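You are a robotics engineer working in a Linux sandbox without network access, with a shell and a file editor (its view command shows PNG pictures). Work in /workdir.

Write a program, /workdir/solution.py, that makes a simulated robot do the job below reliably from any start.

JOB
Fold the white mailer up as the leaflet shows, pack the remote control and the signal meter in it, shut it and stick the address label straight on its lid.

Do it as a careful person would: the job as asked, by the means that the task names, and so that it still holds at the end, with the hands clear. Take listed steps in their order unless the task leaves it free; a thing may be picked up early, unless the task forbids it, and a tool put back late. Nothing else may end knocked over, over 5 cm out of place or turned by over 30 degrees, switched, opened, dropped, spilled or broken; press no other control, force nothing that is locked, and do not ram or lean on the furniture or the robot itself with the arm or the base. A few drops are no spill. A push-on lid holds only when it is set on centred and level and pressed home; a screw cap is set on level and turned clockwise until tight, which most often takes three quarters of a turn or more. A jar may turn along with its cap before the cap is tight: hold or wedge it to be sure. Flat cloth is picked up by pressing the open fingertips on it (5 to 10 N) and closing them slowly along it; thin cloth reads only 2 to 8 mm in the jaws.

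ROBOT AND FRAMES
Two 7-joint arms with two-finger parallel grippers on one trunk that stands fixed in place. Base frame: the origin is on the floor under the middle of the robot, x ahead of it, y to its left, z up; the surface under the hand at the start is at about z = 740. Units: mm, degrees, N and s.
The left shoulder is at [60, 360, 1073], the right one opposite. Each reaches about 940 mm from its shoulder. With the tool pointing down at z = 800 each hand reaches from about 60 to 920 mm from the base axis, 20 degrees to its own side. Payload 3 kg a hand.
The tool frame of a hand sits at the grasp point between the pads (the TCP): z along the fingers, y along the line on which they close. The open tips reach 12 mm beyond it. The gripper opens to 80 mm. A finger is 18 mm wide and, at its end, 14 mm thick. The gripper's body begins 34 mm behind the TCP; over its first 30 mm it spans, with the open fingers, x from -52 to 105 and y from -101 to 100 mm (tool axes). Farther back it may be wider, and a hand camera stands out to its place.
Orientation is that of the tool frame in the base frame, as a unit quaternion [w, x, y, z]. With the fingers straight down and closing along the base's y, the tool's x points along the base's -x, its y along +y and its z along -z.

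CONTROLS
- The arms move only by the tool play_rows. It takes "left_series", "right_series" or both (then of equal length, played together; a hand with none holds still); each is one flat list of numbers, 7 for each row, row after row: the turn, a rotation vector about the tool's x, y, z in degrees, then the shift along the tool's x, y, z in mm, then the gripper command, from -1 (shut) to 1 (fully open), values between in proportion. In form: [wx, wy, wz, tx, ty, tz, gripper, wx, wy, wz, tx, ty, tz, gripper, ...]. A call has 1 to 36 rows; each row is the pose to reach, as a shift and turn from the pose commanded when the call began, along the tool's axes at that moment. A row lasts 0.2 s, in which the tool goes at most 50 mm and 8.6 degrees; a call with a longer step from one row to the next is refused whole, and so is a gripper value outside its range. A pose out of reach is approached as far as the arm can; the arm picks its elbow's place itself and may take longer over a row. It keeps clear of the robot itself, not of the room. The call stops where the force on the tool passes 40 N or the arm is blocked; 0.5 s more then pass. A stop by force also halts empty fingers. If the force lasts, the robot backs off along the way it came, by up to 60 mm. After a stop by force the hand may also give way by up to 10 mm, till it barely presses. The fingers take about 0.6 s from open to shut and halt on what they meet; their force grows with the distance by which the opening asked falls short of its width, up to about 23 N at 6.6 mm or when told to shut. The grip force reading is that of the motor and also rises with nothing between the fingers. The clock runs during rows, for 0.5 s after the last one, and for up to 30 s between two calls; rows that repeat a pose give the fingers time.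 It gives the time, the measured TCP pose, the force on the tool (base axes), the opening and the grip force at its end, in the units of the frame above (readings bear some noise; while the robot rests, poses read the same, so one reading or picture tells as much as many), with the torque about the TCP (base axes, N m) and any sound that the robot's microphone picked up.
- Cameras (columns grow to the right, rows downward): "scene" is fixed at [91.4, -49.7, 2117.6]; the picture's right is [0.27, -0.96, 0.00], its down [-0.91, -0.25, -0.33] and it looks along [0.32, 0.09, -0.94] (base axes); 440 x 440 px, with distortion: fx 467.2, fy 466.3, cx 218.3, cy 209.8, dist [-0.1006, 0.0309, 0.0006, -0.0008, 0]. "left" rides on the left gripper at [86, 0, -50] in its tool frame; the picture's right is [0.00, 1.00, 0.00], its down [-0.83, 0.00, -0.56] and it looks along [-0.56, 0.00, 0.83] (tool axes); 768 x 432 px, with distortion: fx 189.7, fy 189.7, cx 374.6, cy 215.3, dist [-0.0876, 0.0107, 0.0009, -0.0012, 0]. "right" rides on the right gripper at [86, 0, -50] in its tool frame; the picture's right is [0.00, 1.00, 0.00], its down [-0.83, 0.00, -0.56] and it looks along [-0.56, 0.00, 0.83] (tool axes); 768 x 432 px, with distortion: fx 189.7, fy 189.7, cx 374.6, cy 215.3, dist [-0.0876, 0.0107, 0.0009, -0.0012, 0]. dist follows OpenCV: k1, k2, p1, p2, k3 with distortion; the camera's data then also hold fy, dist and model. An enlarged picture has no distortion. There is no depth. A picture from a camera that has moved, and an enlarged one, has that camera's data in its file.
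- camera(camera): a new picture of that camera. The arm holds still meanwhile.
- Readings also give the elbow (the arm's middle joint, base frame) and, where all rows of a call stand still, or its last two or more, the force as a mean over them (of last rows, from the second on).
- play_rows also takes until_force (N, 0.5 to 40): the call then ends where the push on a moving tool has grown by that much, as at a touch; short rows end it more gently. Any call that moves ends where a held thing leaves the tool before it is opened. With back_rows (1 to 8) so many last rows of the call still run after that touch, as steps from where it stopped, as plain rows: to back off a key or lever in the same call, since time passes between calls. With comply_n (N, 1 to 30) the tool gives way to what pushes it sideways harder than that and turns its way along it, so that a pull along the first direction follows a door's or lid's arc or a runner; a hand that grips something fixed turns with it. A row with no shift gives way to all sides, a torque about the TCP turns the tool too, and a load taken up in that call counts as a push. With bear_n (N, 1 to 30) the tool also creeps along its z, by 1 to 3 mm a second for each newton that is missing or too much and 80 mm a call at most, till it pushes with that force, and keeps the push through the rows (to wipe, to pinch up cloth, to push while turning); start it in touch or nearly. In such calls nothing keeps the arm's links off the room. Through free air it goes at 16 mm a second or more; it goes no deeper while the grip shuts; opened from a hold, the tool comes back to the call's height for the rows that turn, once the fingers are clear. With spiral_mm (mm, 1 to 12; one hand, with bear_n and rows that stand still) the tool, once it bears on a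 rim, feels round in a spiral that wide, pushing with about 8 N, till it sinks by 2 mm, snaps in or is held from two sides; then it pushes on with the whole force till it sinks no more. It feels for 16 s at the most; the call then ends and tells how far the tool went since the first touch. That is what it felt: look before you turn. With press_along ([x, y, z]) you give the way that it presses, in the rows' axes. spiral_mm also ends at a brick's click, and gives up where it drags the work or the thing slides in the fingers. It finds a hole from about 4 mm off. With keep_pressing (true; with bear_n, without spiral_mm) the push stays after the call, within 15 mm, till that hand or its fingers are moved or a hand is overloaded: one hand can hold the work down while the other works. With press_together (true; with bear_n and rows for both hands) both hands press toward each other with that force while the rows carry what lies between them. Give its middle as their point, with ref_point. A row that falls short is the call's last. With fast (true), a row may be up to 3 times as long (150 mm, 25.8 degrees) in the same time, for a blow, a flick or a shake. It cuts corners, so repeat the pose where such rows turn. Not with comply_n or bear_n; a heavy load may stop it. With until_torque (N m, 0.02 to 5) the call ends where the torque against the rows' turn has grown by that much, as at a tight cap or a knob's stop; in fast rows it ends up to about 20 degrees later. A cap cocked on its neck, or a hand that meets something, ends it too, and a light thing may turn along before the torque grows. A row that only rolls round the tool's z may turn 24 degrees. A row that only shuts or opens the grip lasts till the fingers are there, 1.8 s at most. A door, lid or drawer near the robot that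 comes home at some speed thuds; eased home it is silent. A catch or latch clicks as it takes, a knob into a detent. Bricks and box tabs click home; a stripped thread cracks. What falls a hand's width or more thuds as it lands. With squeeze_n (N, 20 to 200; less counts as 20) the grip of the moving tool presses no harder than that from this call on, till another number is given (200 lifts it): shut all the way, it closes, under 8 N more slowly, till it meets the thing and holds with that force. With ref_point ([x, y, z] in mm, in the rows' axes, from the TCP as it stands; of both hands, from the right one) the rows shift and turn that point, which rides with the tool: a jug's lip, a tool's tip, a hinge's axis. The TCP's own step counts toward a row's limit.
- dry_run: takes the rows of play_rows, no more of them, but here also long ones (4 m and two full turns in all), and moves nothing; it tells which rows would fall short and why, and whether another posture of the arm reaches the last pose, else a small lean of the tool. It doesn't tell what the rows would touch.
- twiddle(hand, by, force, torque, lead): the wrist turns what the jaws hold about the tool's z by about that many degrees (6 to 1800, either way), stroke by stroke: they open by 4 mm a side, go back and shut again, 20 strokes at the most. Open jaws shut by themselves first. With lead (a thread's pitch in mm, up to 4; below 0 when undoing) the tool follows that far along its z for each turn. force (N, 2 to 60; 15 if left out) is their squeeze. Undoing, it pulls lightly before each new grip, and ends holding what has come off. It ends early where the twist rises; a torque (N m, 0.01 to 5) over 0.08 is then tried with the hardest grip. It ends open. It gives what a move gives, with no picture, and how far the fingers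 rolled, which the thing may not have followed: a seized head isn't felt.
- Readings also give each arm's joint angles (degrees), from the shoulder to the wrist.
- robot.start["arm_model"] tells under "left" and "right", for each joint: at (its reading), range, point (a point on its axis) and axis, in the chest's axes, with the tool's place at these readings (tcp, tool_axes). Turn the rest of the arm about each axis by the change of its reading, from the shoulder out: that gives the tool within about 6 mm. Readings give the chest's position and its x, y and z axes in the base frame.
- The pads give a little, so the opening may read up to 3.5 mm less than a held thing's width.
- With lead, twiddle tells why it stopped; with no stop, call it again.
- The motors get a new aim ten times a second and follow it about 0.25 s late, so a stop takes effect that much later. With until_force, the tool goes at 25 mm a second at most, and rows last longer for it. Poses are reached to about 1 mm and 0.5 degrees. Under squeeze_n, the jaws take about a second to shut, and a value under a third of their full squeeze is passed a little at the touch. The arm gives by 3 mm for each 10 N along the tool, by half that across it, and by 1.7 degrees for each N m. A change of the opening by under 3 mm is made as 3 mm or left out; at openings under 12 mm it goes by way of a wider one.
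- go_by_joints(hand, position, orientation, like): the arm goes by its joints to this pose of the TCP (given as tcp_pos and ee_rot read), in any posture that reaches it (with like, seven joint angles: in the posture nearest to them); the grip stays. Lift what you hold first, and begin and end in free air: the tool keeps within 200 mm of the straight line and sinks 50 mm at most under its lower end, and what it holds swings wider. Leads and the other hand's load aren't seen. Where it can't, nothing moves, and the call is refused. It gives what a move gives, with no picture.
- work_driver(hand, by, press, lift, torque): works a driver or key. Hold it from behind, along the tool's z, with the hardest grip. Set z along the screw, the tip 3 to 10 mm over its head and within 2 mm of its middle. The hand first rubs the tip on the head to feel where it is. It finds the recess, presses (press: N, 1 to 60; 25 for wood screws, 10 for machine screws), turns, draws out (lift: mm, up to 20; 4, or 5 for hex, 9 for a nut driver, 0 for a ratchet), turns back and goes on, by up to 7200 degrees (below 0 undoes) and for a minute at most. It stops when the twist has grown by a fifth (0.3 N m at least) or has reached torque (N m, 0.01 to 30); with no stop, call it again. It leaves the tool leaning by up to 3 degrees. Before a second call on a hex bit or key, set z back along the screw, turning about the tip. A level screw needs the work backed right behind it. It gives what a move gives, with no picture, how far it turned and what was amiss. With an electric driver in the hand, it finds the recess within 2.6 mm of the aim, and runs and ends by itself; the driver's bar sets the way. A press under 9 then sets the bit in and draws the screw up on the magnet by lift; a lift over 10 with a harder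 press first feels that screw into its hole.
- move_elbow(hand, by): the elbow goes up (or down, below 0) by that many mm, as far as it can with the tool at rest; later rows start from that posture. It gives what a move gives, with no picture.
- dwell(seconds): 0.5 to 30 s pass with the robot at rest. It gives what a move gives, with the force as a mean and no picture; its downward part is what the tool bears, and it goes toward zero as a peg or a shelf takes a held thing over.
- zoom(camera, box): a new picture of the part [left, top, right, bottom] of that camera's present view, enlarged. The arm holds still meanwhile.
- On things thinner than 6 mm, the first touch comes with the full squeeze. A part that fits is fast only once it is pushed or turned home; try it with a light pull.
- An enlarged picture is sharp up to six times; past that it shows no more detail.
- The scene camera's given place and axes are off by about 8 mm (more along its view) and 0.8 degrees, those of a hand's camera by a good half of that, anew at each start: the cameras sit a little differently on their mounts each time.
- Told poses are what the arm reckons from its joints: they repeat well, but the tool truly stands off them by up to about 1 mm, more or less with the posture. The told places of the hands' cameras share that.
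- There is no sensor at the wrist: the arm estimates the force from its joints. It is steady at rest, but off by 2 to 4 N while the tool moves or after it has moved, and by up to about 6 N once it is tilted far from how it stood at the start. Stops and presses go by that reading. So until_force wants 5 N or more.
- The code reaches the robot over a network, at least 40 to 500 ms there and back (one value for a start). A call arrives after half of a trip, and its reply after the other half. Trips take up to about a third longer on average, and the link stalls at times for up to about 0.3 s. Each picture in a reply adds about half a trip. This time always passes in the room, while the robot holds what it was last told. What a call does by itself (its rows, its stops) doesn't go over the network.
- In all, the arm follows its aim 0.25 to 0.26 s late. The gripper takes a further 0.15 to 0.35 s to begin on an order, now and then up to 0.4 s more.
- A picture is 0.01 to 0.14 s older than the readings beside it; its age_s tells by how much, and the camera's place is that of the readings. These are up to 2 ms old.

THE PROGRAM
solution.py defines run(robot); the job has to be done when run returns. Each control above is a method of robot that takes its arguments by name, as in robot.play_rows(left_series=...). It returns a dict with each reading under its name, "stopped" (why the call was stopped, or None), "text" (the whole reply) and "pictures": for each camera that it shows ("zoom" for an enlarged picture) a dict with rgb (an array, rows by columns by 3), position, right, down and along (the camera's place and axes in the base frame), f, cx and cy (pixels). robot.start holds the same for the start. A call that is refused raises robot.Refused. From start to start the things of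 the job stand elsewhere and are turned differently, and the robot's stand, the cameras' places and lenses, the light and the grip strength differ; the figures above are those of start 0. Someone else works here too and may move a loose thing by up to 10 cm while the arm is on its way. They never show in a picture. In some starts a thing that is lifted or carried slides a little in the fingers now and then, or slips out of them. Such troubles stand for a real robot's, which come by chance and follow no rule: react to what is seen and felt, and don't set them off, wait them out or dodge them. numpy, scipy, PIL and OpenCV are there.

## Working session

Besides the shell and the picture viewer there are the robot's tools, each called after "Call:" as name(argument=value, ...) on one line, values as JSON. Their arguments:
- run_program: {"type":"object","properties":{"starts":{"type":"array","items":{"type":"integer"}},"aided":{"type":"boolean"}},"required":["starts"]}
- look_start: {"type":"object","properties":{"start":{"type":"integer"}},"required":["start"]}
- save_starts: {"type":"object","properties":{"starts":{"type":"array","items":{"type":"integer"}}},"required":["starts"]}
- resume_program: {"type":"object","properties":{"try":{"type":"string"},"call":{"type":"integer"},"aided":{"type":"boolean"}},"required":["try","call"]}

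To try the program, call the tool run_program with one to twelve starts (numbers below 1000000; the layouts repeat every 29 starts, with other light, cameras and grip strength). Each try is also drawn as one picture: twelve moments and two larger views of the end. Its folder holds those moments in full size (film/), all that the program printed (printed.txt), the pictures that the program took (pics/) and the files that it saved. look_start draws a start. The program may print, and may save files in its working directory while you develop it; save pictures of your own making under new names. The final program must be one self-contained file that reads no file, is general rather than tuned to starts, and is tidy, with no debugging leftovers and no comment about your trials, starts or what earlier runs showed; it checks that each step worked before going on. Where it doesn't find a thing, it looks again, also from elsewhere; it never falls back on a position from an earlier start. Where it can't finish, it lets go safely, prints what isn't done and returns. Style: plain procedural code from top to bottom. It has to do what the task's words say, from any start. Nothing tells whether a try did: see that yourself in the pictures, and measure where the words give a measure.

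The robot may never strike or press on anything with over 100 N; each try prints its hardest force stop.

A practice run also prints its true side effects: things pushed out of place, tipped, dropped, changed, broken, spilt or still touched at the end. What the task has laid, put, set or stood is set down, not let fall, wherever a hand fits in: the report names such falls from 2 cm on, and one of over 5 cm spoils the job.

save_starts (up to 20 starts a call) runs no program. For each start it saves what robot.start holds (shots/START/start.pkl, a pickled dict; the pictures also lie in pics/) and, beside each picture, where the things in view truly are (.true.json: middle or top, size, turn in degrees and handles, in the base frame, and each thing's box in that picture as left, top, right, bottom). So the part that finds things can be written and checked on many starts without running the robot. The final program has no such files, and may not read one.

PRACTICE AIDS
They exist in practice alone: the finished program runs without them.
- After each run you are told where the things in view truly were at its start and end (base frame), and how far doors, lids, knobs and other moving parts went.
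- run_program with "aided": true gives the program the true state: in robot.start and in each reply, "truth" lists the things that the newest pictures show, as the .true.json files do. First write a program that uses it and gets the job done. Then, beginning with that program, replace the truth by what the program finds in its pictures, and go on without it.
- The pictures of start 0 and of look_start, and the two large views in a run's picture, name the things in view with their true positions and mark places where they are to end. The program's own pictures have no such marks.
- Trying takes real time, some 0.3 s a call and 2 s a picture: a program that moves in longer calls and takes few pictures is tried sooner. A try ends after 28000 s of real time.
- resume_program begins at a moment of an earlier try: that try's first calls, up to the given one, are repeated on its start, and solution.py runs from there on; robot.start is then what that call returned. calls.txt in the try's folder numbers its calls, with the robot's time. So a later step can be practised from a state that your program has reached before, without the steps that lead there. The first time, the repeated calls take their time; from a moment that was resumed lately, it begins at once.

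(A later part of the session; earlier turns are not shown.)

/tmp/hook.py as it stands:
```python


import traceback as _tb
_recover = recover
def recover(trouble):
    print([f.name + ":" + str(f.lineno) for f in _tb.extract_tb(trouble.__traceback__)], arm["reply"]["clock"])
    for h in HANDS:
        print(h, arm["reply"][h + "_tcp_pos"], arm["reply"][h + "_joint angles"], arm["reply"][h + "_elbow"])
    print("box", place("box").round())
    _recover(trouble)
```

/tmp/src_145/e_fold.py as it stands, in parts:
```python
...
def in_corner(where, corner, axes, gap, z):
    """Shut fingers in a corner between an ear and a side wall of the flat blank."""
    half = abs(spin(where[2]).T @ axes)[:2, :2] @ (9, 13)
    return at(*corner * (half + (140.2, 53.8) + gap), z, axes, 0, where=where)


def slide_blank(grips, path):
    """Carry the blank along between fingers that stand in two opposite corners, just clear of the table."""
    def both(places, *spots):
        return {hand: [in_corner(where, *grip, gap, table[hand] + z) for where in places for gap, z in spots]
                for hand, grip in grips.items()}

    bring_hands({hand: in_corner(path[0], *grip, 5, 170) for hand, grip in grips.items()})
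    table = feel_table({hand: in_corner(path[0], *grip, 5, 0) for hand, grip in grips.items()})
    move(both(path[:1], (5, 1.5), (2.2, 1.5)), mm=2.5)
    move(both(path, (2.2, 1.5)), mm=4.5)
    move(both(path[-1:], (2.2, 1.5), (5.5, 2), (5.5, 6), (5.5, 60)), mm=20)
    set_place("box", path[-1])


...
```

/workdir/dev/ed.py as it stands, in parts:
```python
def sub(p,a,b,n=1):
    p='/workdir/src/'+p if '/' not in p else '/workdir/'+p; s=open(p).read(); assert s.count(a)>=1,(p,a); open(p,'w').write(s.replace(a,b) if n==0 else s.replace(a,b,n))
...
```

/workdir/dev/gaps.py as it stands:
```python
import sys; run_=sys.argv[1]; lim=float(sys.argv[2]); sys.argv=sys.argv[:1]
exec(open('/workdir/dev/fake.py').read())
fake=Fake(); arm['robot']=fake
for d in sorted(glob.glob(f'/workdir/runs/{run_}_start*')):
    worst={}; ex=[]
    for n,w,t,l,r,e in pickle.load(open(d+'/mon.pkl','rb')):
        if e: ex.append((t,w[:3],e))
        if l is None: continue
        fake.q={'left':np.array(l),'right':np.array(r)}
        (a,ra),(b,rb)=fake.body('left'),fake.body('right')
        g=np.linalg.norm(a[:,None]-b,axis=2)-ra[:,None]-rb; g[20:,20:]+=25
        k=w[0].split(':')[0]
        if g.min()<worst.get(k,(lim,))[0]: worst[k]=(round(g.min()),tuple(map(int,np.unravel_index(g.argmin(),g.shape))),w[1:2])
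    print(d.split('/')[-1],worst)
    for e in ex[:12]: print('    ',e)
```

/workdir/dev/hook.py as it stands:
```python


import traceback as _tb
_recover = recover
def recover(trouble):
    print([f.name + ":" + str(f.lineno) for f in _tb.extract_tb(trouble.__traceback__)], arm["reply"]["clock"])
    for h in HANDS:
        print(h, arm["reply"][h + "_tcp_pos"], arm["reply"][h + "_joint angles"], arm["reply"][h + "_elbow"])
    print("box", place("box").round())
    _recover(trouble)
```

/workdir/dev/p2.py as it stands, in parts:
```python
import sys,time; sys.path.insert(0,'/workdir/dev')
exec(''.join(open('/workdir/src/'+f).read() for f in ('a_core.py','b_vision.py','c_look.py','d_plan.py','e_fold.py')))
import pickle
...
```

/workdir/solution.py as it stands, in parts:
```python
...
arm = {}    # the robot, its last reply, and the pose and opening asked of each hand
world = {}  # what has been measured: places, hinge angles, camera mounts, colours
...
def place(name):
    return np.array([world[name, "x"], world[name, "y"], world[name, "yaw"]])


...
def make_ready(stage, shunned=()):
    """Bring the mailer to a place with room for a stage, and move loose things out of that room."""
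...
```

```bash
cd /workdir && head -32 runs/147_start273/printed.txt | cut -c1-170; python dev/gaps.py 147 15; grep -n "def find_table" -A32 src/b_vision.py; grep -n '"edge"' src/*.py; grep -n "def on_table" -A8 src/b_vision.py
```

```text
['make_ready:1182', 'slide_blank:1121', 'move:168'] 91.0
left [325.9, 188.1, 753.5] [32.6, 17.4, -1.3, 166.3, -5.9, -3.2, 37.4] [206.9, 267.7, 1350.1]
right [580.5, -25.9, 755.4] [31.8, 41.2, 0.8, 109.6, -1.1, 29.0, 33.6] [288.9, -217.1, 1256.7]
box [473.  93. 128.]
Trouble: a move was stopped: stopped in row 9 (right hand): the force on the tool passed its limit at 40 N (the readings are from after the stop); the commanded pose is n
['make_ready:1182', 'slide_blank:1121', 'move:168'] 173.1
left [591.9, 153.0, 754.1] [23.6, 36.1, -2.0, 120.2, 3.2, 23.8, 18.9] [293.1, 261.9, 1279.9]
right [286.3, -9.5, 750.4] [40.0, 24.7, 11.0, 148.6, -26.7, 7.8, 75.5] [208.3, -216.0, 1326.0]
box [454.  76. 165.]
Trouble: a move was stopped: stopped in row 19 (right hand): the force on the tool passed its limit at 42 N (the readings are from after the stop); the commanded pose is 
['make_ready:1182', 'slide_blank:1121', 'move:168'] 205.6
left [570.9, 173.3, 754.1] [21.2, 33.5, -0.9, 125.8, 1.7, 20.9, 18.9] [287.0, 272.9, 1290.9]
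right [286.0, -19.6, 751.5] [51.4, 23.0, 3.6, 151.4, -3.8, 5.3, 57.3] [180.1, -200.9, 1331.8]
box [438.  78. 178.]
Trouble: a move was stopped: stopped in row 15 (right hand): the force on the tool passed its limit at 47 N (the readings are from after the stop); the commanded pose is 
['make_ready:1182', 'slide_blank:1121', 'move:168'] 237.8
left [555.5, 185.4, 754.2] [19.6, 31.7, -0.2, 129.7, 0.1, 18.6, 19.3] [283.1, 280.9, 1298.0]
right [286.0, -29.3, 752.0] [49.2, 22.4, 4.4, 152.7, -6.0, 4.6, 58.3] [184.0, -207.0, 1334.0]
box [428.  79. 185.]
Trouble: a move was stopped: stopped in row 12 (right hand): the force on the tool passed its limit at 43 N (the readings are from after the stop); the commanded pose is 
['make_ready:1182', 'slide_blank:1121', 'move:168'] 269.1
left [536.7, 198.7, 754.3] [19.5, 29.7, -0.6, 134.0, 0.9, 16.2, 18.2] [275.0, 285.0, 1307.0]
right [286.1, -36.5, 751.8] [47.9, 22.2, 4.6, 153.7, -7.5, 3.7, 58.5] [186.0, -211.0, 1334.9]
box [416.  84. 188.]
Trouble: a move was stopped: stopped in row 13 (right hand): the force on the tool passed its limit at 48 N (the readings are from after the stop); the commanded pose is 
['make_ready:1182', 'slide_blank:1121', 'move:168'] 298.4
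left [533.9, 213.0, 754.8] [17.3, 29.1, 0.0, 135.3, 0.6, 15.6, 16.6] [276.0, 293.0, 1309.0]
right [285.9, -25.8, 751.3] [49.8, 22.8, 4.1, 152.2, -5.5, 4.7, 58.1] [182.7, -205.0, 1332.8]
box [410.  85. 195.]
Trouble: a move was stopped: stopped in row 11 (right hand): the force on the tool passed its limit at 46 N (the readings are from after the stop); the commanded pose is 
['make_ready:1182', 'slide_blank:1121', 'move:168'] 328.5
left [534.9, 212.1, 754.0] [17.0, 29.3, 0.2, 135.0, 0.3, 15.7, 17.1] [277.0, 293.1, 1308.0]
147_start271 {'tuck_in': (12, (15, 25), [])}
147_start272 {'fold_ears': (1, (15, 17), ['wait:198'])}
147_start273 {}
147_start274 {'fold_ears': (14, (15, 17), ['edge_on:205']), 'tuck_in': (12, (15, 15), ['wait:198'])}
147_start275 {}
147_start276 {'tuck_in': (13, (20, 15), [])}
147_start277 {}
147_start278 {}
147_start279 {}
147_start280 {}
325:def find_table(views):
326-    """Note the ends of the wooden top and its front edge, where it meets a lighter floor with a crosswise grain."""
327-    wood = np.mean(table_map(views, "wood", 0)[abs(GRID[:, 0, 0] - 700) < 160], axis=0)
328-    gain, across = np.cumsum(wood - 0.3), GRID[0, :, 1]
329-    world["ends"] = (across[np.argmin(gain[across < 0])], across[np.argmax(gain)])
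330-    ahead = (GRID[:, 0, 0] > 190) & (GRID[:, 0, 0] < 480)
331-    beside = (abs(across - np.mean(world["ends"])) < 560) & (abs(across) > 250)
332-    outward, sideways = (slope[ahead][:, beside] for slope in np.gradient(np.log(table_map(views, "shade", 0))))
333-    planks = np.mean(abs(sideways) > abs(outward), axis=1)
334-    world["edge"] = GRID[ahead][np.argmax(np.cumsum(planks - 0.43) - 20 * np.median(outward, axis=1)), 0, 0] - CELL / 2
335-
336-
337-def on_table(margin=0):
338-    return ((GRID[..., 0] > world["edge"] + margin) & (GRID[..., 0] < world["edge"] + 660 - margin)
339-            & (GRID[..., 1] > world["ends"][0] + margin) & (GRID[..., 1] < world["ends"][1] - margin))
340-
341-
342-def plan_view():
343-    """The outlines of the mailer's panels from above, in its own frame, as it is folded now."""
344-    outlines = []
345-    for axes, origin, outline, _ in plates("box").values():
346-        outlines.append(along_box(origin + outline @ axes[:, :2].T - point(0, 0, 0))[:, :2])
347-    return outlines
348-
349-
350-def small_patches(image):
351-    """A map with its small holes filled, and without the areas that are large or run off the table."""
352-    image = np.where(on_table(-25), image, np.float32(1))
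353-    for operation, size in ((cv2.MORPH_CLOSE, 9), (cv2.MORPH_TOPHAT, 27)):
354-        image = cv2.morphologyEx(image, operation, cv2.getStructuringElement(cv2.MORPH_ELLIPSE, (size, size)))
355-    return image
356-
357-
src/b_vision.py:255:        shape["floor"] = (np.eye(3), np.array([world["edge"] + 8, 0, TABLE]), rectangle(-300, 0, -700, 700), 0)
src/b_vision.py:334:    world["edge"] = GRID[ahead][np.argmax(np.cumsum(planks - 0.43) - 20 * np.median(outward, axis=1)), 0, 0] - CELL / 2
src/b_vision.py:338:    return ((GRID[..., 0] > world["edge"] + margin) & (GRID[..., 0] < world["edge"] + 660 - margin)
src/d_plan.py:106:    nearest = max(world["edge"] + (110 if stage == "lid" else 62), NEAREST[stage] - 6) + margin
src/d_plan.py:191:        for x in np.arange(max(world["edge"] + 110, 380), world["leaflet", "x"] - 180, 25):
337:def on_table(margin=0):
338-    return ((GRID[..., 0] > world["edge"] + margin) & (GRID[..., 0] < world["edge"] + 660 - margin)
339-            & (GRID[..., 1] > world["ends"][0] + margin) & (GRID[..., 1] < world["ends"][1] - margin))
340-
341-
342-def plan_view():
343-    """The outlines of the mailer's panels from above, in its own frame, as it is folded now."""
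344-    outlines = []
345-    for axes, origin, outline, _ in plates("box").values():
```

View /workdir/runs/147_start273/film.png

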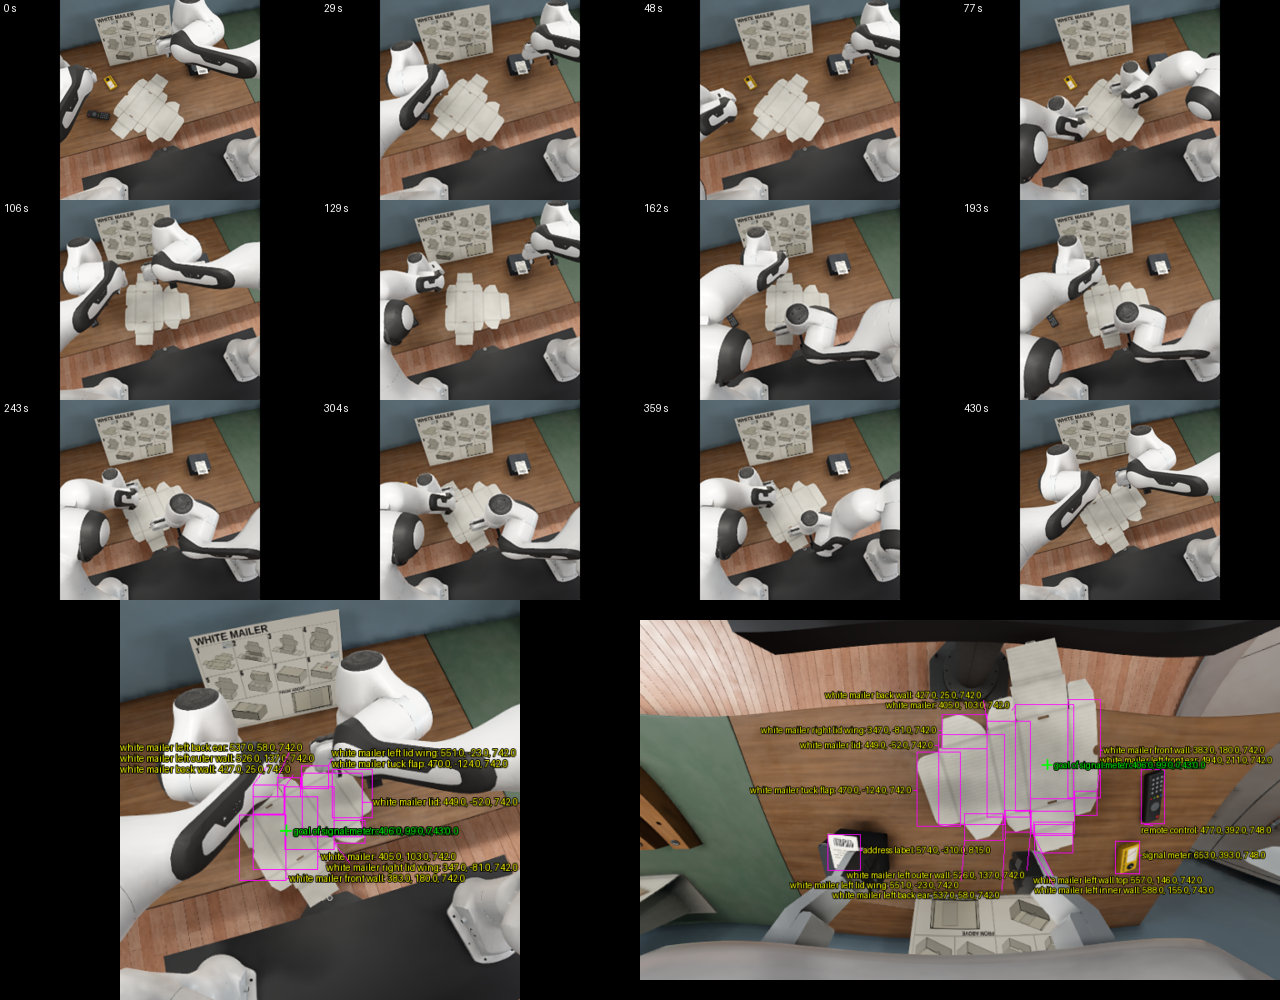

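```bash
cd /workdir && cat > /tmp/slide_probe.py <<'EOF'

_feel = feel_table
def feel_table(poses):
    met = _feel(poses)
    print("felt", {h: (int(p[0][0] - world["edge"]), int(p[0][1]), round(met[h], 1)) for h, p in poses.items()}, "box", place("box").round())
    return met
def fold_box():
    print("edge", world["edge"], "leaflet", place("leaflet").round())
    make_ready("front")
    print("ready", place("box").round(), arm["reply"]["clock"])
fill_box = shut_box = label_box = lambda: None
np.set_printoptions(legacy="1.25")
EOF
python mk.py final && cat dev/hook.py /tmp/slide_probe.py >> solution.py && python -c "import ast;ast.parse(open('solution.py').read())"
```

```text
(no output)
```

Call:
run_program(starts=[273,267,268,274,276,229], aided=true)

```text
start 273: the program ran to its end; ended at 148 s after 78 calls; force stops 0; side effects: none; picture: runs/148_start273/film.png
truly, at the start (base frame, mm): white mailer middle [474.0, 94.0, 741.0], turned 128.0 degrees; remote control middle [476.0, 346.0, 748.0], turned 66.0 degrees; white mailer inside top [471.0, 91.0, 743.0], turned 128.0 degrees; signal meter middle [656.0, 240.0, 748.0], turned 19.0 degrees; address label middle [574.0, -310.0, 815.0], turned -95.0 degrees; white mailer right front ear middle [466.0, 233.0, 741.0], turned to -0.0 degrees (shut 90.0, open 0.0); white mailer left inner wall middle [591.0, -57.0, 741.0], turned to -0.0 degrees (shut 90.0, open 0.0); white mailer left wall top middle [571.0, -32.0, 741.0], turned to -0.0 degrees (shut 90.0, open 0.0); white mailer left back ear middle [481.0, -46.0, 741.0], turned to 0.0 degrees (shut 90.0, open 0.0); white mailer right wall top middle [377.0, 219.0, 741.0], turned to -0.0 degrees (shut 90.0, open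 0.0); white mailer right inner wall middle [357.0, 244.0, 741.0], turned to 0.0 degrees (shut 90.0, open 0.0); white mailer left outer wall middle [551.0, -6.0, 741.0], turned to -0.0 degrees (shut 90.0, open 0.0); white mailer right outer wall middle [397.0, 193.0, 741.0], turned to -0.0 degrees (shut 90.0, open 0.0); label feeder middle [615.0, -314.0, 777.0], turned -95.0 degrees; white mailer front wall middle [538.0, 143.0, 741.0], turned to 0.0 degrees (shut 90.0, open 0.0); white mailer left lid wing middle [412.0, -89.0, 741.0], turned to 0.0 degrees (shut 90.0, open 0.0)
truly, at the end (base frame, mm): white mailer middle [412.0, 48.0, 742.0], turned -92.0 degrees; remote control middle [478.0, 393.0, 748.0], turned 21.0 degrees; white mailer inside top [416.0, 48.0, 743.0], turned -92.0 degrees; signal meter middle [656.0, 240.0, 748.0], turned 19.0 degrees; address label middle [574.0, -310.0, 815.0], turned -95.0 degrees; white mailer left back ear middle [496.0, 160.0, 742.0], turned to 0.1 degrees (shut 90.0, open 0.0); white mailer right back ear middle [487.0, -70.0, 742.0], turned to 0.1 degrees (shut 90.0, open 0.0); white mailer right lid wing middle [569.0, -64.0, 742.0], turned to 0.1 degrees (shut 90.0, open 0.0); white mailer left lid wing middle [577.0, 148.0, 742.0], turned to 0.1 degrees (shut 90.0, open 0.0); white mailer left outer wall middle [417.0, 173.0, 742.0], turned to 0.0 degrees (shut 90.0, open 0.0); white mailer left wall top middle [419.0, 206.0, 742.0], turned to 0.1 degrees (shut 90.0, open 0.0); white mailer right outer wall middle [407.0, -77.0, 742.0], turned to 0.5 degrees (shut 90.0, open 0.0); white mailer left inner wall middle [420.0, 238.0, 742.0], turned to 0.0 degrees (shut 90.0, open 0.0); white mailer right wall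 top middle [406.0, -110.0, 742.0], turned to -0.5 degrees (shut 90.0, open 0.0); white mailer right inner wall middle [405.0, -142.0, 742.0], turned to -0.5 degrees (shut 90.0, open 0.0); white mailer back wall middle [493.0, 45.0, 742.0], turned to -0.0 degrees (shut 90.0, open 0.0)
truly, parts that move: white mailer right front ear turns from 90 (shut) to 0 (open) degrees: -0 at the start, -0 to 0.6 on the way, 0.6 at the end; white mailer left inner wall turns from 90 (shut) to 0 (open) degrees: -0 at the start, -0 to -0 on the way, 0 at the end; white mailer left wall top turns from 90 (shut) to 0 (open) degrees: -0 at the start, -0 to 0.1 on the way, 0.1 at the end; white mailer left back ear turns from 90 (shut) to 0 (open) degrees: 0 at the start, 0 to 0.1 on the way, 0.1 at the end; white mailer right wall top turns from 90 (shut) to 0 (open) degrees: -0 at the start, -1 to -0 on the way, -0.5 at the end; white mailer right inner wall turns from 90 (shut) to 0 (open) degrees: 0 at the start, -0.5 to 0 on the way, -0.5 at the end; white mailer left outer wall turns from 90 (shut) to 0 (open) degrees: -0 at the start, -0 to 0.2 on the way, 0 at the end; white mailer right outer wall turns from 90 (shut) to 0 (open) degrees: -0 at the start, -0 to 0.5 on the way, 0.5 at the end
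edge 294.0 leaflet [768.   8. -92.]
felt {'right': (219, -79, 0.4), 'left': (139, 265, 0.2)} box [473.  93. 128.]
felt {'right': (11, -62, 0.4), 'left': (266, 174, 0.4)} box [ 433.   56. -162.]
ready [413.  47. -92.] 147.8
The mailer is folded, packed, shut and labelled.

start 267: the program ran to its end; ended at 118 s after 56 calls; force stops 0; side effects: none; picture: runs/148_start267/film.png
truly, at the start (base frame, mm): white mailer middle [563.0, 106.0, 741.0], turned 57.0 degrees; remote control middle [353.0, 369.0, 748.0], turned 37.0 degrees; white mailer inside top [560.0, 108.0, 743.0], turned 57.0 degrees; signal meter middle [561.0, 432.0, 748.0], turned -84.0 degrees; address label middle [608.0, -239.0, 815.0], turned -93.0 degrees; white mailer left inner wall middle [460.0, -54.0, 741.0], turned to 0.0 degrees (shut 90.0, open 0.0); white mailer left wall top middle [477.0, -27.0, 741.0], turned to 0.0 degrees (shut 90.0, open 0.0); white mailer left outer wall middle [495.0, 0.0, 741.0], turned to 0.0 degrees (shut 90.0, open 0.0); white mailer left front ear middle [568.0, -34.0, 741.0], turned to -0.0 degrees (shut 90.0, open 0.0); white mailer right lid wing middle [486.0, 282.0, 741.0], turned to 0.0 degrees (shut 90.0, open 0.0); white mailer left back ear middle [434.0, 53.0, 741.0], turned to 0.0 degrees (shut 90.0, open 0.0); white mailer right back ear middle [559.0, 246.0, 741.0], turned to 0.0 degrees (shut 90.0, open 0.0); white mailer front wall middle [631.0, 62.0, 741.0], turned to -0.0 degrees (shut 90.0, open 0.0); label feeder middle [649.0, -242.0, 777.0], turned -93.0 degrees; white mailer left lid wing middle [371.0, 104.0, 741.0], turned to 0.0 degrees (shut 90.0, open 0.0); white mailer right inner wall middle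 [667.0, 266.0, 741.0], turned to 0.0 degrees (shut 90.0, open 0.0)
truly, at the end (base frame, mm): white mailer middle [431.0, 24.0, 742.0], turned -88.0 degrees; remote control middle [353.0, 369.0, 748.0], turned 37.0 degrees; white mailer inside top [435.0, 24.0, 743.0], turned -88.0 degrees; signal meter middle [561.0, 432.0, 748.0], turned -84.0 degrees; address label middle [608.0, -239.0, 815.0], turned -93.0 degrees; white mailer right back ear middle [514.0, -88.0, 742.0], turned to 0.0 degrees (shut 90.0, open 0.0); white mailer left back ear middle [506.0, 142.0, 742.0], turned to 0.0 degrees (shut 90.0, open 0.0); white mailer left lid wing middle [588.0, 136.0, 742.0], turned to 0.0 degrees (shut 90.0, open 0.0); white mailer right lid wing middle [595.0, -76.0, 742.0], turned to 0.1 degrees (shut 90.0, open 0.0); white mailer right outer wall middle [435.0, -101.0, 742.0], turned to 0.0 degrees (shut 90.0, open 0.0); white mailer right wall top middle [436.0, -134.0, 742.0], turned to 0.6 degrees (shut 90.0, open 0.0); white mailer left outer wall middle [426.0, 150.0, 742.0], turned to -0.0 degrees (shut 90.0, open 0.0); white mailer right inner wall middle [437.0, -166.0, 742.0], turned to -0.0 degrees (shut 90.0, open 0.0); white mailer left wall top middle [425.0, 182.0, 742.0], turned to 0.0 degrees (shut 90.0, open 0.0); label feeder middle [649.0, -242.0, 777.0], turned -93.0 degrees; white mailer left inner wall middle [424.0, 214.0, 742.0], turned to 0.0 degrees (shut 90.0, open 0.0)
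truly, parts that move: white mailer left inner wall turns from 90 (shut) to 0 (open) degrees: 0 at the start, 0 to 0 on the way, 0 at the end; white mailer left wall top turns from 90 (shut) to 0 (open) degrees: 0 at the start, 0 to 0.1 on the way, 0 at the end; white mailer left outer wall turns from 90 (shut) to 0 (open) degrees: 0 at the start, 0 to 0 on the way, -0 at the end; white mailer left front ear turns from 90 (shut) to 0 (open) degrees: -0 at the start, -0 to 0.7 on the way, 0.7 at the end; white mailer right lid wing turns from 90 (shut) to 0 (open) degrees: 0 at the start, 0 to 0.1 on the way, 0.1 at the end; white mailer left back ear turns from 90 (shut) to 0 (open) degrees: 0 at the start, 0 to 0.7 on the way, 0 at the end; white mailer right back ear turns from 90 (shut) to 0 (open) degrees: 0 at the start, 0 to 1.8 on the way, 0 at the end; white mailer front wall turns from 90 (shut) to 0 (open) degrees: -0 at the start, -0 to 0.1 on the way, -0 at the end
edge 242.0 leaflet [712. 164. -92.]
felt {'right': (294, -69, 0.6), 'left': (345, 281, 0.2)} box [562. 106.  57.]
felt {'right': (316, -81, 0.5), 'left': (68, 161, 0.4)} box [435.  39. -19.]
ready [430.  24. -88.] 117.8
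The mailer is folded, packed, shut and labelled.

start 268: the program ran to its end; ended at 107 s after 56 calls; force stops 0; side effects: none; picture: runs/148_start268/film.png
truly, at the start (base frame, mm): white mailer middle [606.0, 4.0, 741.0], turned 62.0 degrees; remote control middle [725.0, 408.0, 748.0], turned 68.0 degrees; white mailer inside top [603.0, 6.0, 743.0], turned 62.0 degrees; signal meter middle [492.0, 307.0, 748.0], turned 11.0 degrees; address label middle [501.0, -385.0, 815.0], turned -76.0 degrees; white mailer right lid wing middle [513.0, 172.0, 741.0], turned to 0.0 degrees (shut 90.0, open 0.0); label feeder middle [541.0, -375.0, 777.0], turned -76.0 degrees; white mailer right back ear middle [589.0, 143.0, 741.0], turned to 0.0 degrees (shut 90.0, open 0.0); white mailer left inner wall middle [518.0, -165.0, 741.0], turned to -0.0 degrees (shut 90.0, open 0.0); white mailer left front ear middle [623.0, -135.0, 741.0], turned to -0.0 degrees (shut 90.0, open 0.0); white mailer left wall top middle [533.0, -137.0, 741.0], turned to -0.0 degrees (shut 90.0, open 0.0); white mailer left outer wall middle [548.0, -107.0, 741.0], turned to -0.0 degrees (shut 90.0, open 0.0); white mailer right inner wall middle [694.0, 173.0, 741.0], turned to -0.0 degrees (shut 90.0, open 0.0); white mailer lid middle [464.0, 78.0, 741.0], turned to -0.0 degrees (shut 90.0, open 0.0); white mailer tuck flap middle [397.0, 113.0, 741.0], turned to -0.0 degrees (shut 90.0, open 0.0); white mailer right wall top middle [679.0, 144.0, 741.0], turned to -0.0 degrees (shut 90.0, open 0.0)
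truly, at the end (base frame, mm): white mailer middle [425.0, 16.0, 742.0], turned -87.0 degrees; remote control middle [725.0, 408.0, 748.0], turned 68.0 degrees; white mailer inside top [429.0, 16.0, 743.0], turned -87.0 degrees; signal meter middle [492.0, 307.0, 748.0], turned 11.0 degrees; address label middle [501.0, -385.0, 815.0], turned -76.0 degrees; white mailer right back ear middle [511.0, -94.0, 742.0], turned to 0.0 degrees (shut 90.0, open 0.0); white mailer left lid wing middle [580.0, 131.0, 742.0], turned to 0.0 degrees (shut 90.0, open 0.0); white mailer left back ear middle [498.0, 135.0, 742.0], turned to 0.9 degrees (shut 90.0, open 0.0); white mailer right lid wing middle [591.0, -81.0, 742.0], turned to 0.0 degrees (shut 90.0, open 0.0); white mailer right outer wall middle [432.0, -109.0, 742.0], turned to -0.0 degrees (shut 90.0, open 0.0); white mailer right wall top middle [434.0, -142.0, 742.0], turned to 0.0 degrees (shut 90.0, open 0.0); white mailer right inner wall middle [435.0, -174.0, 742.0], turned to 0.0 degrees (shut 90.0, open 0.0); white mailer left outer wall middle [418.0, 141.0, 742.0], turned to 0.0 degrees (shut 90.0, open 0.0); white mailer left wall top middle [416.0, 174.0, 742.0], turned to 0.0 degrees (shut 90.0, open 0.0); white mailer lid middle [585.0, 25.0, 742.0], turned to 0.0 degrees (shut 90.0, open 0.0); white mailer back wall middle [506.0, 20.0, 742.0], turned to -0.0 degrees (shut 90.0, open 0.0)
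truly, parts that move: white mailer right lid wing turns from 90 (shut) to 0 (open) degrees: 0 at the start, 0 to 0 on the way, 0 at the end; white mailer right back ear turns from 90 (shut) to 0 (open) degrees: 0 at the start, 0 to 0 on the way, 0 at the end; white mailer left inner wall turns from 90 (shut) to 0 (open) degrees: -0 at the start, -0 to -0 on the way, -0 at the end; white mailer left front ear turns from 90 (shut) to 0 (open) degrees: -0 at the start, -0 to 0.5 on the way, 0.5 at the end; white mailer left wall top turns from 90 (shut) to 0 (open) degrees: -0 at the start, -0 to -0 on the way, 0 at the end; white mailer left outer wall turns from 90 (shut) to 0 (open) degrees: -0 at the start, -0 to -0 on the way, 0 at the end; white mailer right inner wall turns from 90 (shut) to 0 (open) degrees: -0 at the start, -0 to -0 on the way, 0 at the end; white mailer lid turns from 90 (shut) to 0 (open) degrees: -0 at the start, -0 to -0 on the way, 0 at the end
edge 342.0 leaflet [796. -12. -92.]
felt {'right': (254, -172, 0.0), 'left': (274, 179, 0.2)} box [606.   3.  62.]
felt {'right': (338, -126, 0.0), 'left': (70, 94, 0.2)} box [547. -16. -14.]
ready [425.  15. -87.] 107.1
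The mailer is folded, packed, shut and labelled.

start 274: the program ran to its end; ended at 263 s after 122 calls; force stops 0; side effects: none; picture: runs/148_start274/film.png
truly, at the start (base frame, mm): white mailer middle [557.0, 58.0, 741.0], turned 117.0 degrees; remote control middle [345.0, 275.0, 748.0], turned -38.0 degrees; white mailer inside top [553.0, 56.0, 743.0], turned 117.0 degrees; signal meter middle [477.0, 367.0, 748.0], turned 39.0 degrees; address label middle [378.0, -199.0, 815.0], turned -104.0 degrees; label feeder middle [418.0, -210.0, 777.0], turned -104.0 degrees; white mailer left back ear middle [538.0, -81.0, 741.0], turned to 0.0 degrees (shut 90.0, open 0.0); white mailer left lid wing middle [461.0, -109.0, 741.0], turned to 0.0 degrees (shut 90.0, open 0.0); white mailer left inner wall middle [643.0, -112.0, 741.0], turned to -0.0 degrees (shut 90.0, open 0.0); white mailer left wall top middle [628.0, -84.0, 741.0], turned to -0.0 degrees (shut 90.0, open 0.0); white mailer left outer wall middle [613.0, -54.0, 741.0], turned to -0.0 degrees (shut 90.0, open 0.0); white mailer back wall middle [484.0, 21.0, 741.0], turned to -0.0 degrees (shut 90.0, open 0.0); white mailer lid middle [413.0, -15.0, 741.0], turned to -0.0 degrees (shut 90.0, open 0.0); white mailer right inner wall middle [471.0, 227.0, 741.0], turned to -0.0 degrees (shut 90.0, open 0.0); white mailer left front ear middle [680.0, -9.0, 741.0], turned to -0.0 degrees (shut 90.0, open 0.0); white mailer right wall top middle [485.0, 199.0, 741.0], turned to -0.0 degrees (shut 90.0, open 0.0)
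truly, at the end (base frame, mm): white mailer middle [442.0, 106.0, 742.0], turned -90.0 degrees; remote control middle [539.0, 473.0, 748.0], turned -38.0 degrees; white mailer inside top [446.0, 106.0, 743.0], turned -90.0 degrees; signal meter middle [685.0, 409.0, 748.0], turned 39.0 degrees; address label middle [378.0, -199.0, 815.0], turned -104.0 degrees; white mailer left back ear middle [522.0, 221.0, 742.0], turned to 0.0 degrees (shut 90.0, open 0.0); white mailer right back ear middle [521.0, -9.0, 742.0], turned to 0.2 degrees (shut 90.0, open 0.0); white mailer left lid wing middle [603.0, 212.0, 742.0], turned to 0.0 degrees (shut 90.0, open 0.0); white mailer right lid wing middle [603.0, 0.0, 742.0], turned to 0.0 degrees (shut 90.0, open 0.0); white mailer left outer wall middle [442.0, 232.0, 742.0], turned to -0.0 degrees (shut 90.0, open 0.0); white mailer right outer wall middle [442.0, -19.0, 742.0], turned to -0.0 degrees (shut 90.0, open 0.0); white mailer right wall top middle [442.0, -52.0, 742.0], turned to 0.0 degrees (shut 90.0, open 0.0); white mailer left wall top middle [442.0, 264.0, 742.0], turned to 0.0 degrees (shut 90.0, open 0.0); white mailer right inner wall middle [442.0, -84.0, 742.0], turned to 0.0 degrees (shut 90.0, open 0.0); white mailer left inner wall middle [442.0, 296.0, 742.0], turned to -0.0 degrees (shut 90.0, open 0.0); white mailer back wall middle [523.0, 106.0, 742.0], turned to -0.0 degrees (shut 90.0, open 0.0)
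truly, parts that move: white mailer left back ear turns from 90 (shut) to 0 (open) degrees: 0 at the start, 0 to 0 on the way, 0 at the end; white mailer left lid wing turns from 90 (shut) to 0 (open) degrees: 0 at the start, 0 to 0 on the way, 0 at the end; white mailer left inner wall turns from 90 (shut) to 0 (open) degrees: -0 at the start, -0 to -0 on the way, -0 at the end; white mailer left wall top turns from 90 (shut) to 0 (open) degrees: -0 at the start, -0 to -0 on the way, 0 at the end; white mailer left outer wall turns from 90 (shut) to 0 (open) degrees: -0 at the start, -0 to -0 on the way, -0 at the end; white mailer back wall turns from 90 (shut) to 0 (open) degrees: -0 at the start, -0 to -0 on the way, -0 at the end; white mailer lid turns from 90 (shut) to 0 (open) degrees: -0 at the start, -0 to -0 on the way, 0 at the end; white mailer right inner wall turns from 90 (shut) to 0 (open) degrees: -0 at the start, -0 to -0 on the way, 0 at the end
edge 242.0 leaflet [728.  72. -90.]
felt {'right': (321, -117, 0.3), 'left': (307, 234, 0.4)} box [557.  58. 117.]
felt {'right': (119, 64, 0.3), 'left': (385, 292, 0.7)} box [ 495.  179. -164.]
felt {'right': (274, -44, 0.4), 'left': (197, 297, 0.3)} box [ 476.  127. -102.]
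ready [443. 106. -90.] 262.8
The mailer is folded, packed, shut and labelled.

start 276: the program ran to its end; ended at 145 s after 83 calls; force stops 0; side effects: none; picture: runs/148_start276/film.png
truly, at the start (base frame, mm): white mailer middle [451.0, 2.0, 741.0], turned 169.0 degrees; remote control middle [366.0, 236.0, 748.0], turned 131.0 degrees; white mailer inside top [451.0, -2.0, 743.0], turned 169.0 degrees; signal meter middle [552.0, 160.0, 748.0], turned -10.0 degrees; address label middle [441.0, -396.0, 815.0], turned -114.0 degrees; label feeder middle [479.0, -413.0, 777.0], turned -114.0 degrees; white mailer left lid wing middle [526.0, -175.0, 741.0], turned to 0.0 degrees (shut 90.0, open 0.0); white mailer left back ear middle [550.0, -97.0, 741.0], turned to 0.0 degrees (shut 90.0, open 0.0); white mailer tuck flap middle [408.0, -230.0, 741.0], turned to -0.0 degrees (shut 90.0, open 0.0); white mailer lid middle [422.0, -156.0, 741.0], turned to -0.0 degrees (shut 90.0, open 0.0); white mailer left front ear middle [579.0, 59.0, 741.0], turned to -0.0 degrees (shut 90.0, open 0.0); white mailer front wall middle [466.0, 81.0, 741.0], turned to 0.0 degrees (shut 90.0, open 0.0); white mailer left inner wall middle [638.0, -33.0, 741.0], turned to -0.0 degrees (shut 90.0, open 0.0); leaflet middle [811.0, 26.0, 873.0], turned -87.0 degrees; white mailer left wall top middle [607.0, -27.0, 741.0], turned to -0.0 degrees (shut 90.0, open 0.0); white mailer back wall middle [436.0, -78.0, 741.0], turned to -0.0 degrees (shut 90.0, open 0.0)
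truly, at the end (base frame, mm): white mailer middle [440.0, 16.0, 742.0], turned -92.0 degrees; remote control middle [411.0, 409.0, 748.0], turned 131.0 degrees; white mailer inside top [444.0, 16.0, 743.0], turned -92.0 degrees; signal meter middle [555.0, 393.0, 748.0], turned -10.0 degrees; address label middle [441.0, -396.0, 815.0], turned -114.0 degrees; white mailer left back ear middle [524.0, 128.0, 742.0], turned to 0.1 degrees (shut 90.0, open 0.0); white mailer right back ear middle [515.0, -102.0, 742.0], turned to 0.2 degrees (shut 90.0, open 0.0); white mailer right lid wing middle [596.0, -96.0, 742.0], turned to 0.0 degrees (shut 90.0, open 0.0); white mailer left lid wing middle [604.0, 116.0, 742.0], turned to 0.1 degrees (shut 90.0, open 0.0); white mailer left outer wall middle [445.0, 142.0, 742.0], turned to 0.2 degrees (shut 90.0, open 0.0); white mailer left wall top middle [446.0, 174.0, 742.0], turned to -0.0 degrees (shut 90.0, open 0.0); white mailer left inner wall middle [447.0, 206.0, 742.0], turned to -0.0 degrees (shut 90.0, open 0.0); white mailer right outer wall middle [435.0, -109.0, 742.0], turned to -0.0 degrees (shut 90.0, open 0.0); white mailer right wall top middle [433.0, -142.0, 742.0], turned to 0.0 degrees (shut 90.0, open 0.0); white mailer right inner wall middle [432.0, -174.0, 742.0], turned to -0.0 degrees (shut 90.0, open 0.0); white mailer back wall middle [521.0, 13.0, 742.0], turned to -0.0 degrees (shut 90.0, open 0.0)
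truly, parts that move: white mailer left lid wing turns from 90 (shut) to 0 (open) degrees: 0 at the start, 0 to 0.1 on the way, 0.1 at the end; white mailer left back ear turns from 90 (shut) to 0 (open) degrees: 0 at the start, 0 to 0.1 on the way, 0.1 at the end; white mailer tuck flap turns from 90 (shut) to 0 (open) degrees: -0 at the start, -0 to -0 on the way, -0 at the end; white mailer lid turns from 90 (shut) to 0 (open) degrees: -0 at the start, -0 to -0 on the way, -0 at the end; white mailer left front ear turns from 90 (shut) to 0 (open) degrees: -0 at the start, -0 to 0.4 on the way, 0.1 at the end; white mailer front wall turns from 90 (shut) to 0 (open) degrees: 0 at the start, 0 to 0 on the way, -0 at the end; white mailer left inner wall turns from 90 (shut) to 0 (open) degrees: -0 at the start, -0 to -0 on the way, -0 at the end; white mailer left wall top turns from 90 (shut) to 0 (open) degrees: -0 at the start, -0 to -0 on the way, -0 at the end
edge 242.0 leaflet [716.  20. -88.]
felt {'right': (42, -40, -0.1), 'left': (377, 43, 0.1)} box [452.   2. 169.]
ready [440.  16. -93.] 144.4
The mailer is folded, packed, shut and labelled.

start 229: the program ran to its end; ended at 115 s after 56 calls; force stops 0; side effects: none; picture: runs/148_start229/film.png
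truly, at the start (base frame, mm): white mailer middle [448.0, 74.0, 741.0], turned 135.0 degrees; remote control middle [331.0, 466.0, 748.0], turned -35.0 degrees; white mailer inside top [445.0, 71.0, 743.0], turned 135.0 degrees; signal meter middle [471.0, 259.0, 748.0], turned -35.0 degrees; address label middle [602.0, -282.0, 815.0], turned -87.0 degrees; white mailer left back ear middle [473.0, -63.0, 741.0], turned to 0.0 degrees (shut 90.0, open 0.0); white mailer left outer wall middle [536.0, -15.0, 741.0], turned to -0.0 degrees (shut 90.0, open 0.0); white mailer left wall top middle [560.0, -38.0, 741.0], turned to -0.0 degrees (shut 90.0, open 0.0); white mailer left lid wing middle [409.0, -114.0, 741.0], turned to 0.0 degrees (shut 90.0, open 0.0); white mailer left inner wall middle [582.0, -61.0, 741.0], turned to -0.0 degrees (shut 90.0, open 0.0); white mailer back wall middle [390.0, 17.0, 741.0], turned to -0.0 degrees (shut 90.0, open 0.0); white mailer lid middle [334.0, -39.0, 741.0], turned to -0.0 degrees (shut 90.0, open 0.0); white mailer left front ear middle [585.0, 49.0, 741.0], turned to -0.0 degrees (shut 90.0, open 0.0); white mailer front wall middle [505.0, 131.0, 741.0], turned to 0.0 degrees (shut 90.0, open 0.0); white mailer tuck flap middle [281.0, -92.0, 741.0], turned to -0.0 degrees (shut 90.0, open 0.0); label feeder middle [643.0, -280.0, 777.0], turned -87.0 degrees
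truly, at the end (base frame, mm): white mailer middle [385.0, -24.0, 742.0], turned -94.0 degrees; remote control middle [331.0, 466.0, 748.0], turned -35.0 degrees; white mailer inside top [389.0, -24.0, 743.0], turned -94.0 degrees; signal meter middle [434.0, 313.0, 748.0], turned -35.0 degrees; address label middle [602.0, -282.0, 815.0], turned -87.0 degrees; white mailer right lid wing middle [538.0, -140.0, 742.0], turned to 0.0 degrees (shut 90.0, open 0.0); white mailer left back ear middle [471.0, 86.0, 742.0], turned to 0.0 degrees (shut 90.0, open 0.0); white mailer right back ear middle [456.0, -144.0, 742.0], turned to 1.3 degrees (shut 90.0, open 0.0); white mailer left lid wing middle [552.0, 71.0, 742.0], turned to 0.1 degrees (shut 90.0, open 0.0); white mailer left outer wall middle [393.0, 101.0, 742.0], turned to 0.0 degrees (shut 90.0, open 0.0); white mailer left wall top middle [395.0, 134.0, 742.0], turned to 0.1 degrees (shut 90.0, open 0.0); white mailer left inner wall middle [397.0, 166.0, 742.0], turned to 0.1 degrees (shut 90.0, open 0.0); white mailer right outer wall middle [376.0, -149.0, 742.0], turned to 0.0 degrees (shut 90.0, open 0.0); white mailer right wall top middle [374.0, -182.0, 742.0], turned to -0.0 degrees (shut 90.0, open 0.0); white mailer lid middle [545.0, -34.0, 742.0], turned to 0.0 degrees (shut 90.0, open 0.0); white mailer back wall middle [466.0, -29.0, 742.0], turned to -0.0 degrees (shut 90.0, open 0.0)
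truly, parts that move: white mailer left back ear turns from 90 (shut) to 0 (open) degrees: 0 at the start, 0 to 0 on the way, 0 at the end; white mailer left outer wall turns from 90 (shut) to 0 (open) degrees: -0 at the start, -0 to -0 on the way, 0 at the end; white mailer left wall top turns from 90 (shut) to 0 (open) degrees: -0 at the start, -0 to 0.2 on the way, 0.1 at the end; white mailer left lid wing turns from 90 (shut) to 0 (open) degrees: 0 at the start, 0 to 0.1 on the way, 0.1 at the end; white mailer left inner wall turns from 90 (shut) to 0 (open) degrees: -0 at the start, -0 to 0.1 on the way, 0.1 at the end; white mailer back wall turns from 90 (shut) to 0 (open) degrees: -0 at the start, -0 to -0 on the way, -0 at the end; white mailer lid turns from 90 (shut) to 0 (open) degrees: -0 at the start, -0 to -0 on the way, 0 at the end; white mailer left front ear turns from 90 (shut) to 0 (open) degrees: -0 at the start, -0 to 1.4 on the way, 1.4 at the end
edge 242.0 leaflet [668.  72. -78.]
felt {'right': (263, -89, 0.3), 'left': (146, 240, 0.3)} box [448.  74. 135.]
felt {'right': (69, -119, 0.4), 'left': (313, 130, 0.1)} box [ 433.    6. -159.]
ready [385. -23. -94.] 115.1
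The mailer is folded, packed, shut and labelled.
```

```bash
cd /workdir && cat > /tmp/e2.py <<'EOF'
exec(open('dev/ed.py').read())
sub('e_fold.py', '''    """Carry the blank along between fingers that stand in two opposite corners, just clear of the table."""
    def both(places, *spots):
        return {hand: [in_corner(where, *grip, gap, table[hand] + z) for where in places for gap, z in spots]
''', '''    """Carry the blank along between fingers that stand in two opposite corners, just clear of the table.

    Fingers that set out from beyond the table's edge feel nothing there, and keep the usual height.
    """
    def both(places, *spots):
        return {hand: [in_corner(where, *grip, gap, max(table[hand], 0.2) + z) for where in places for gap, z in spots]
''')
EOF
python /tmp/e2.py && python mk.py final && awk 'length>120' solution.py; cat dev/hook.py /tmp/slide_probe.py >> solution.py; cat >> solution.py <<'EOF'

_slide, _n = slide_blank, [0]
def slide_blank(grips, path):
    _n[0] += 1
    if _n[0] <= 2:
        limit = (167, 192)[_n[0] - 1]
        path = [w for w in path if w[2] % 360 < limit] or path
    _slide(grips, path)
EOF
python -c "import ast;ast.parse(open('solution.py').read())"
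```

```text
(no output)
```

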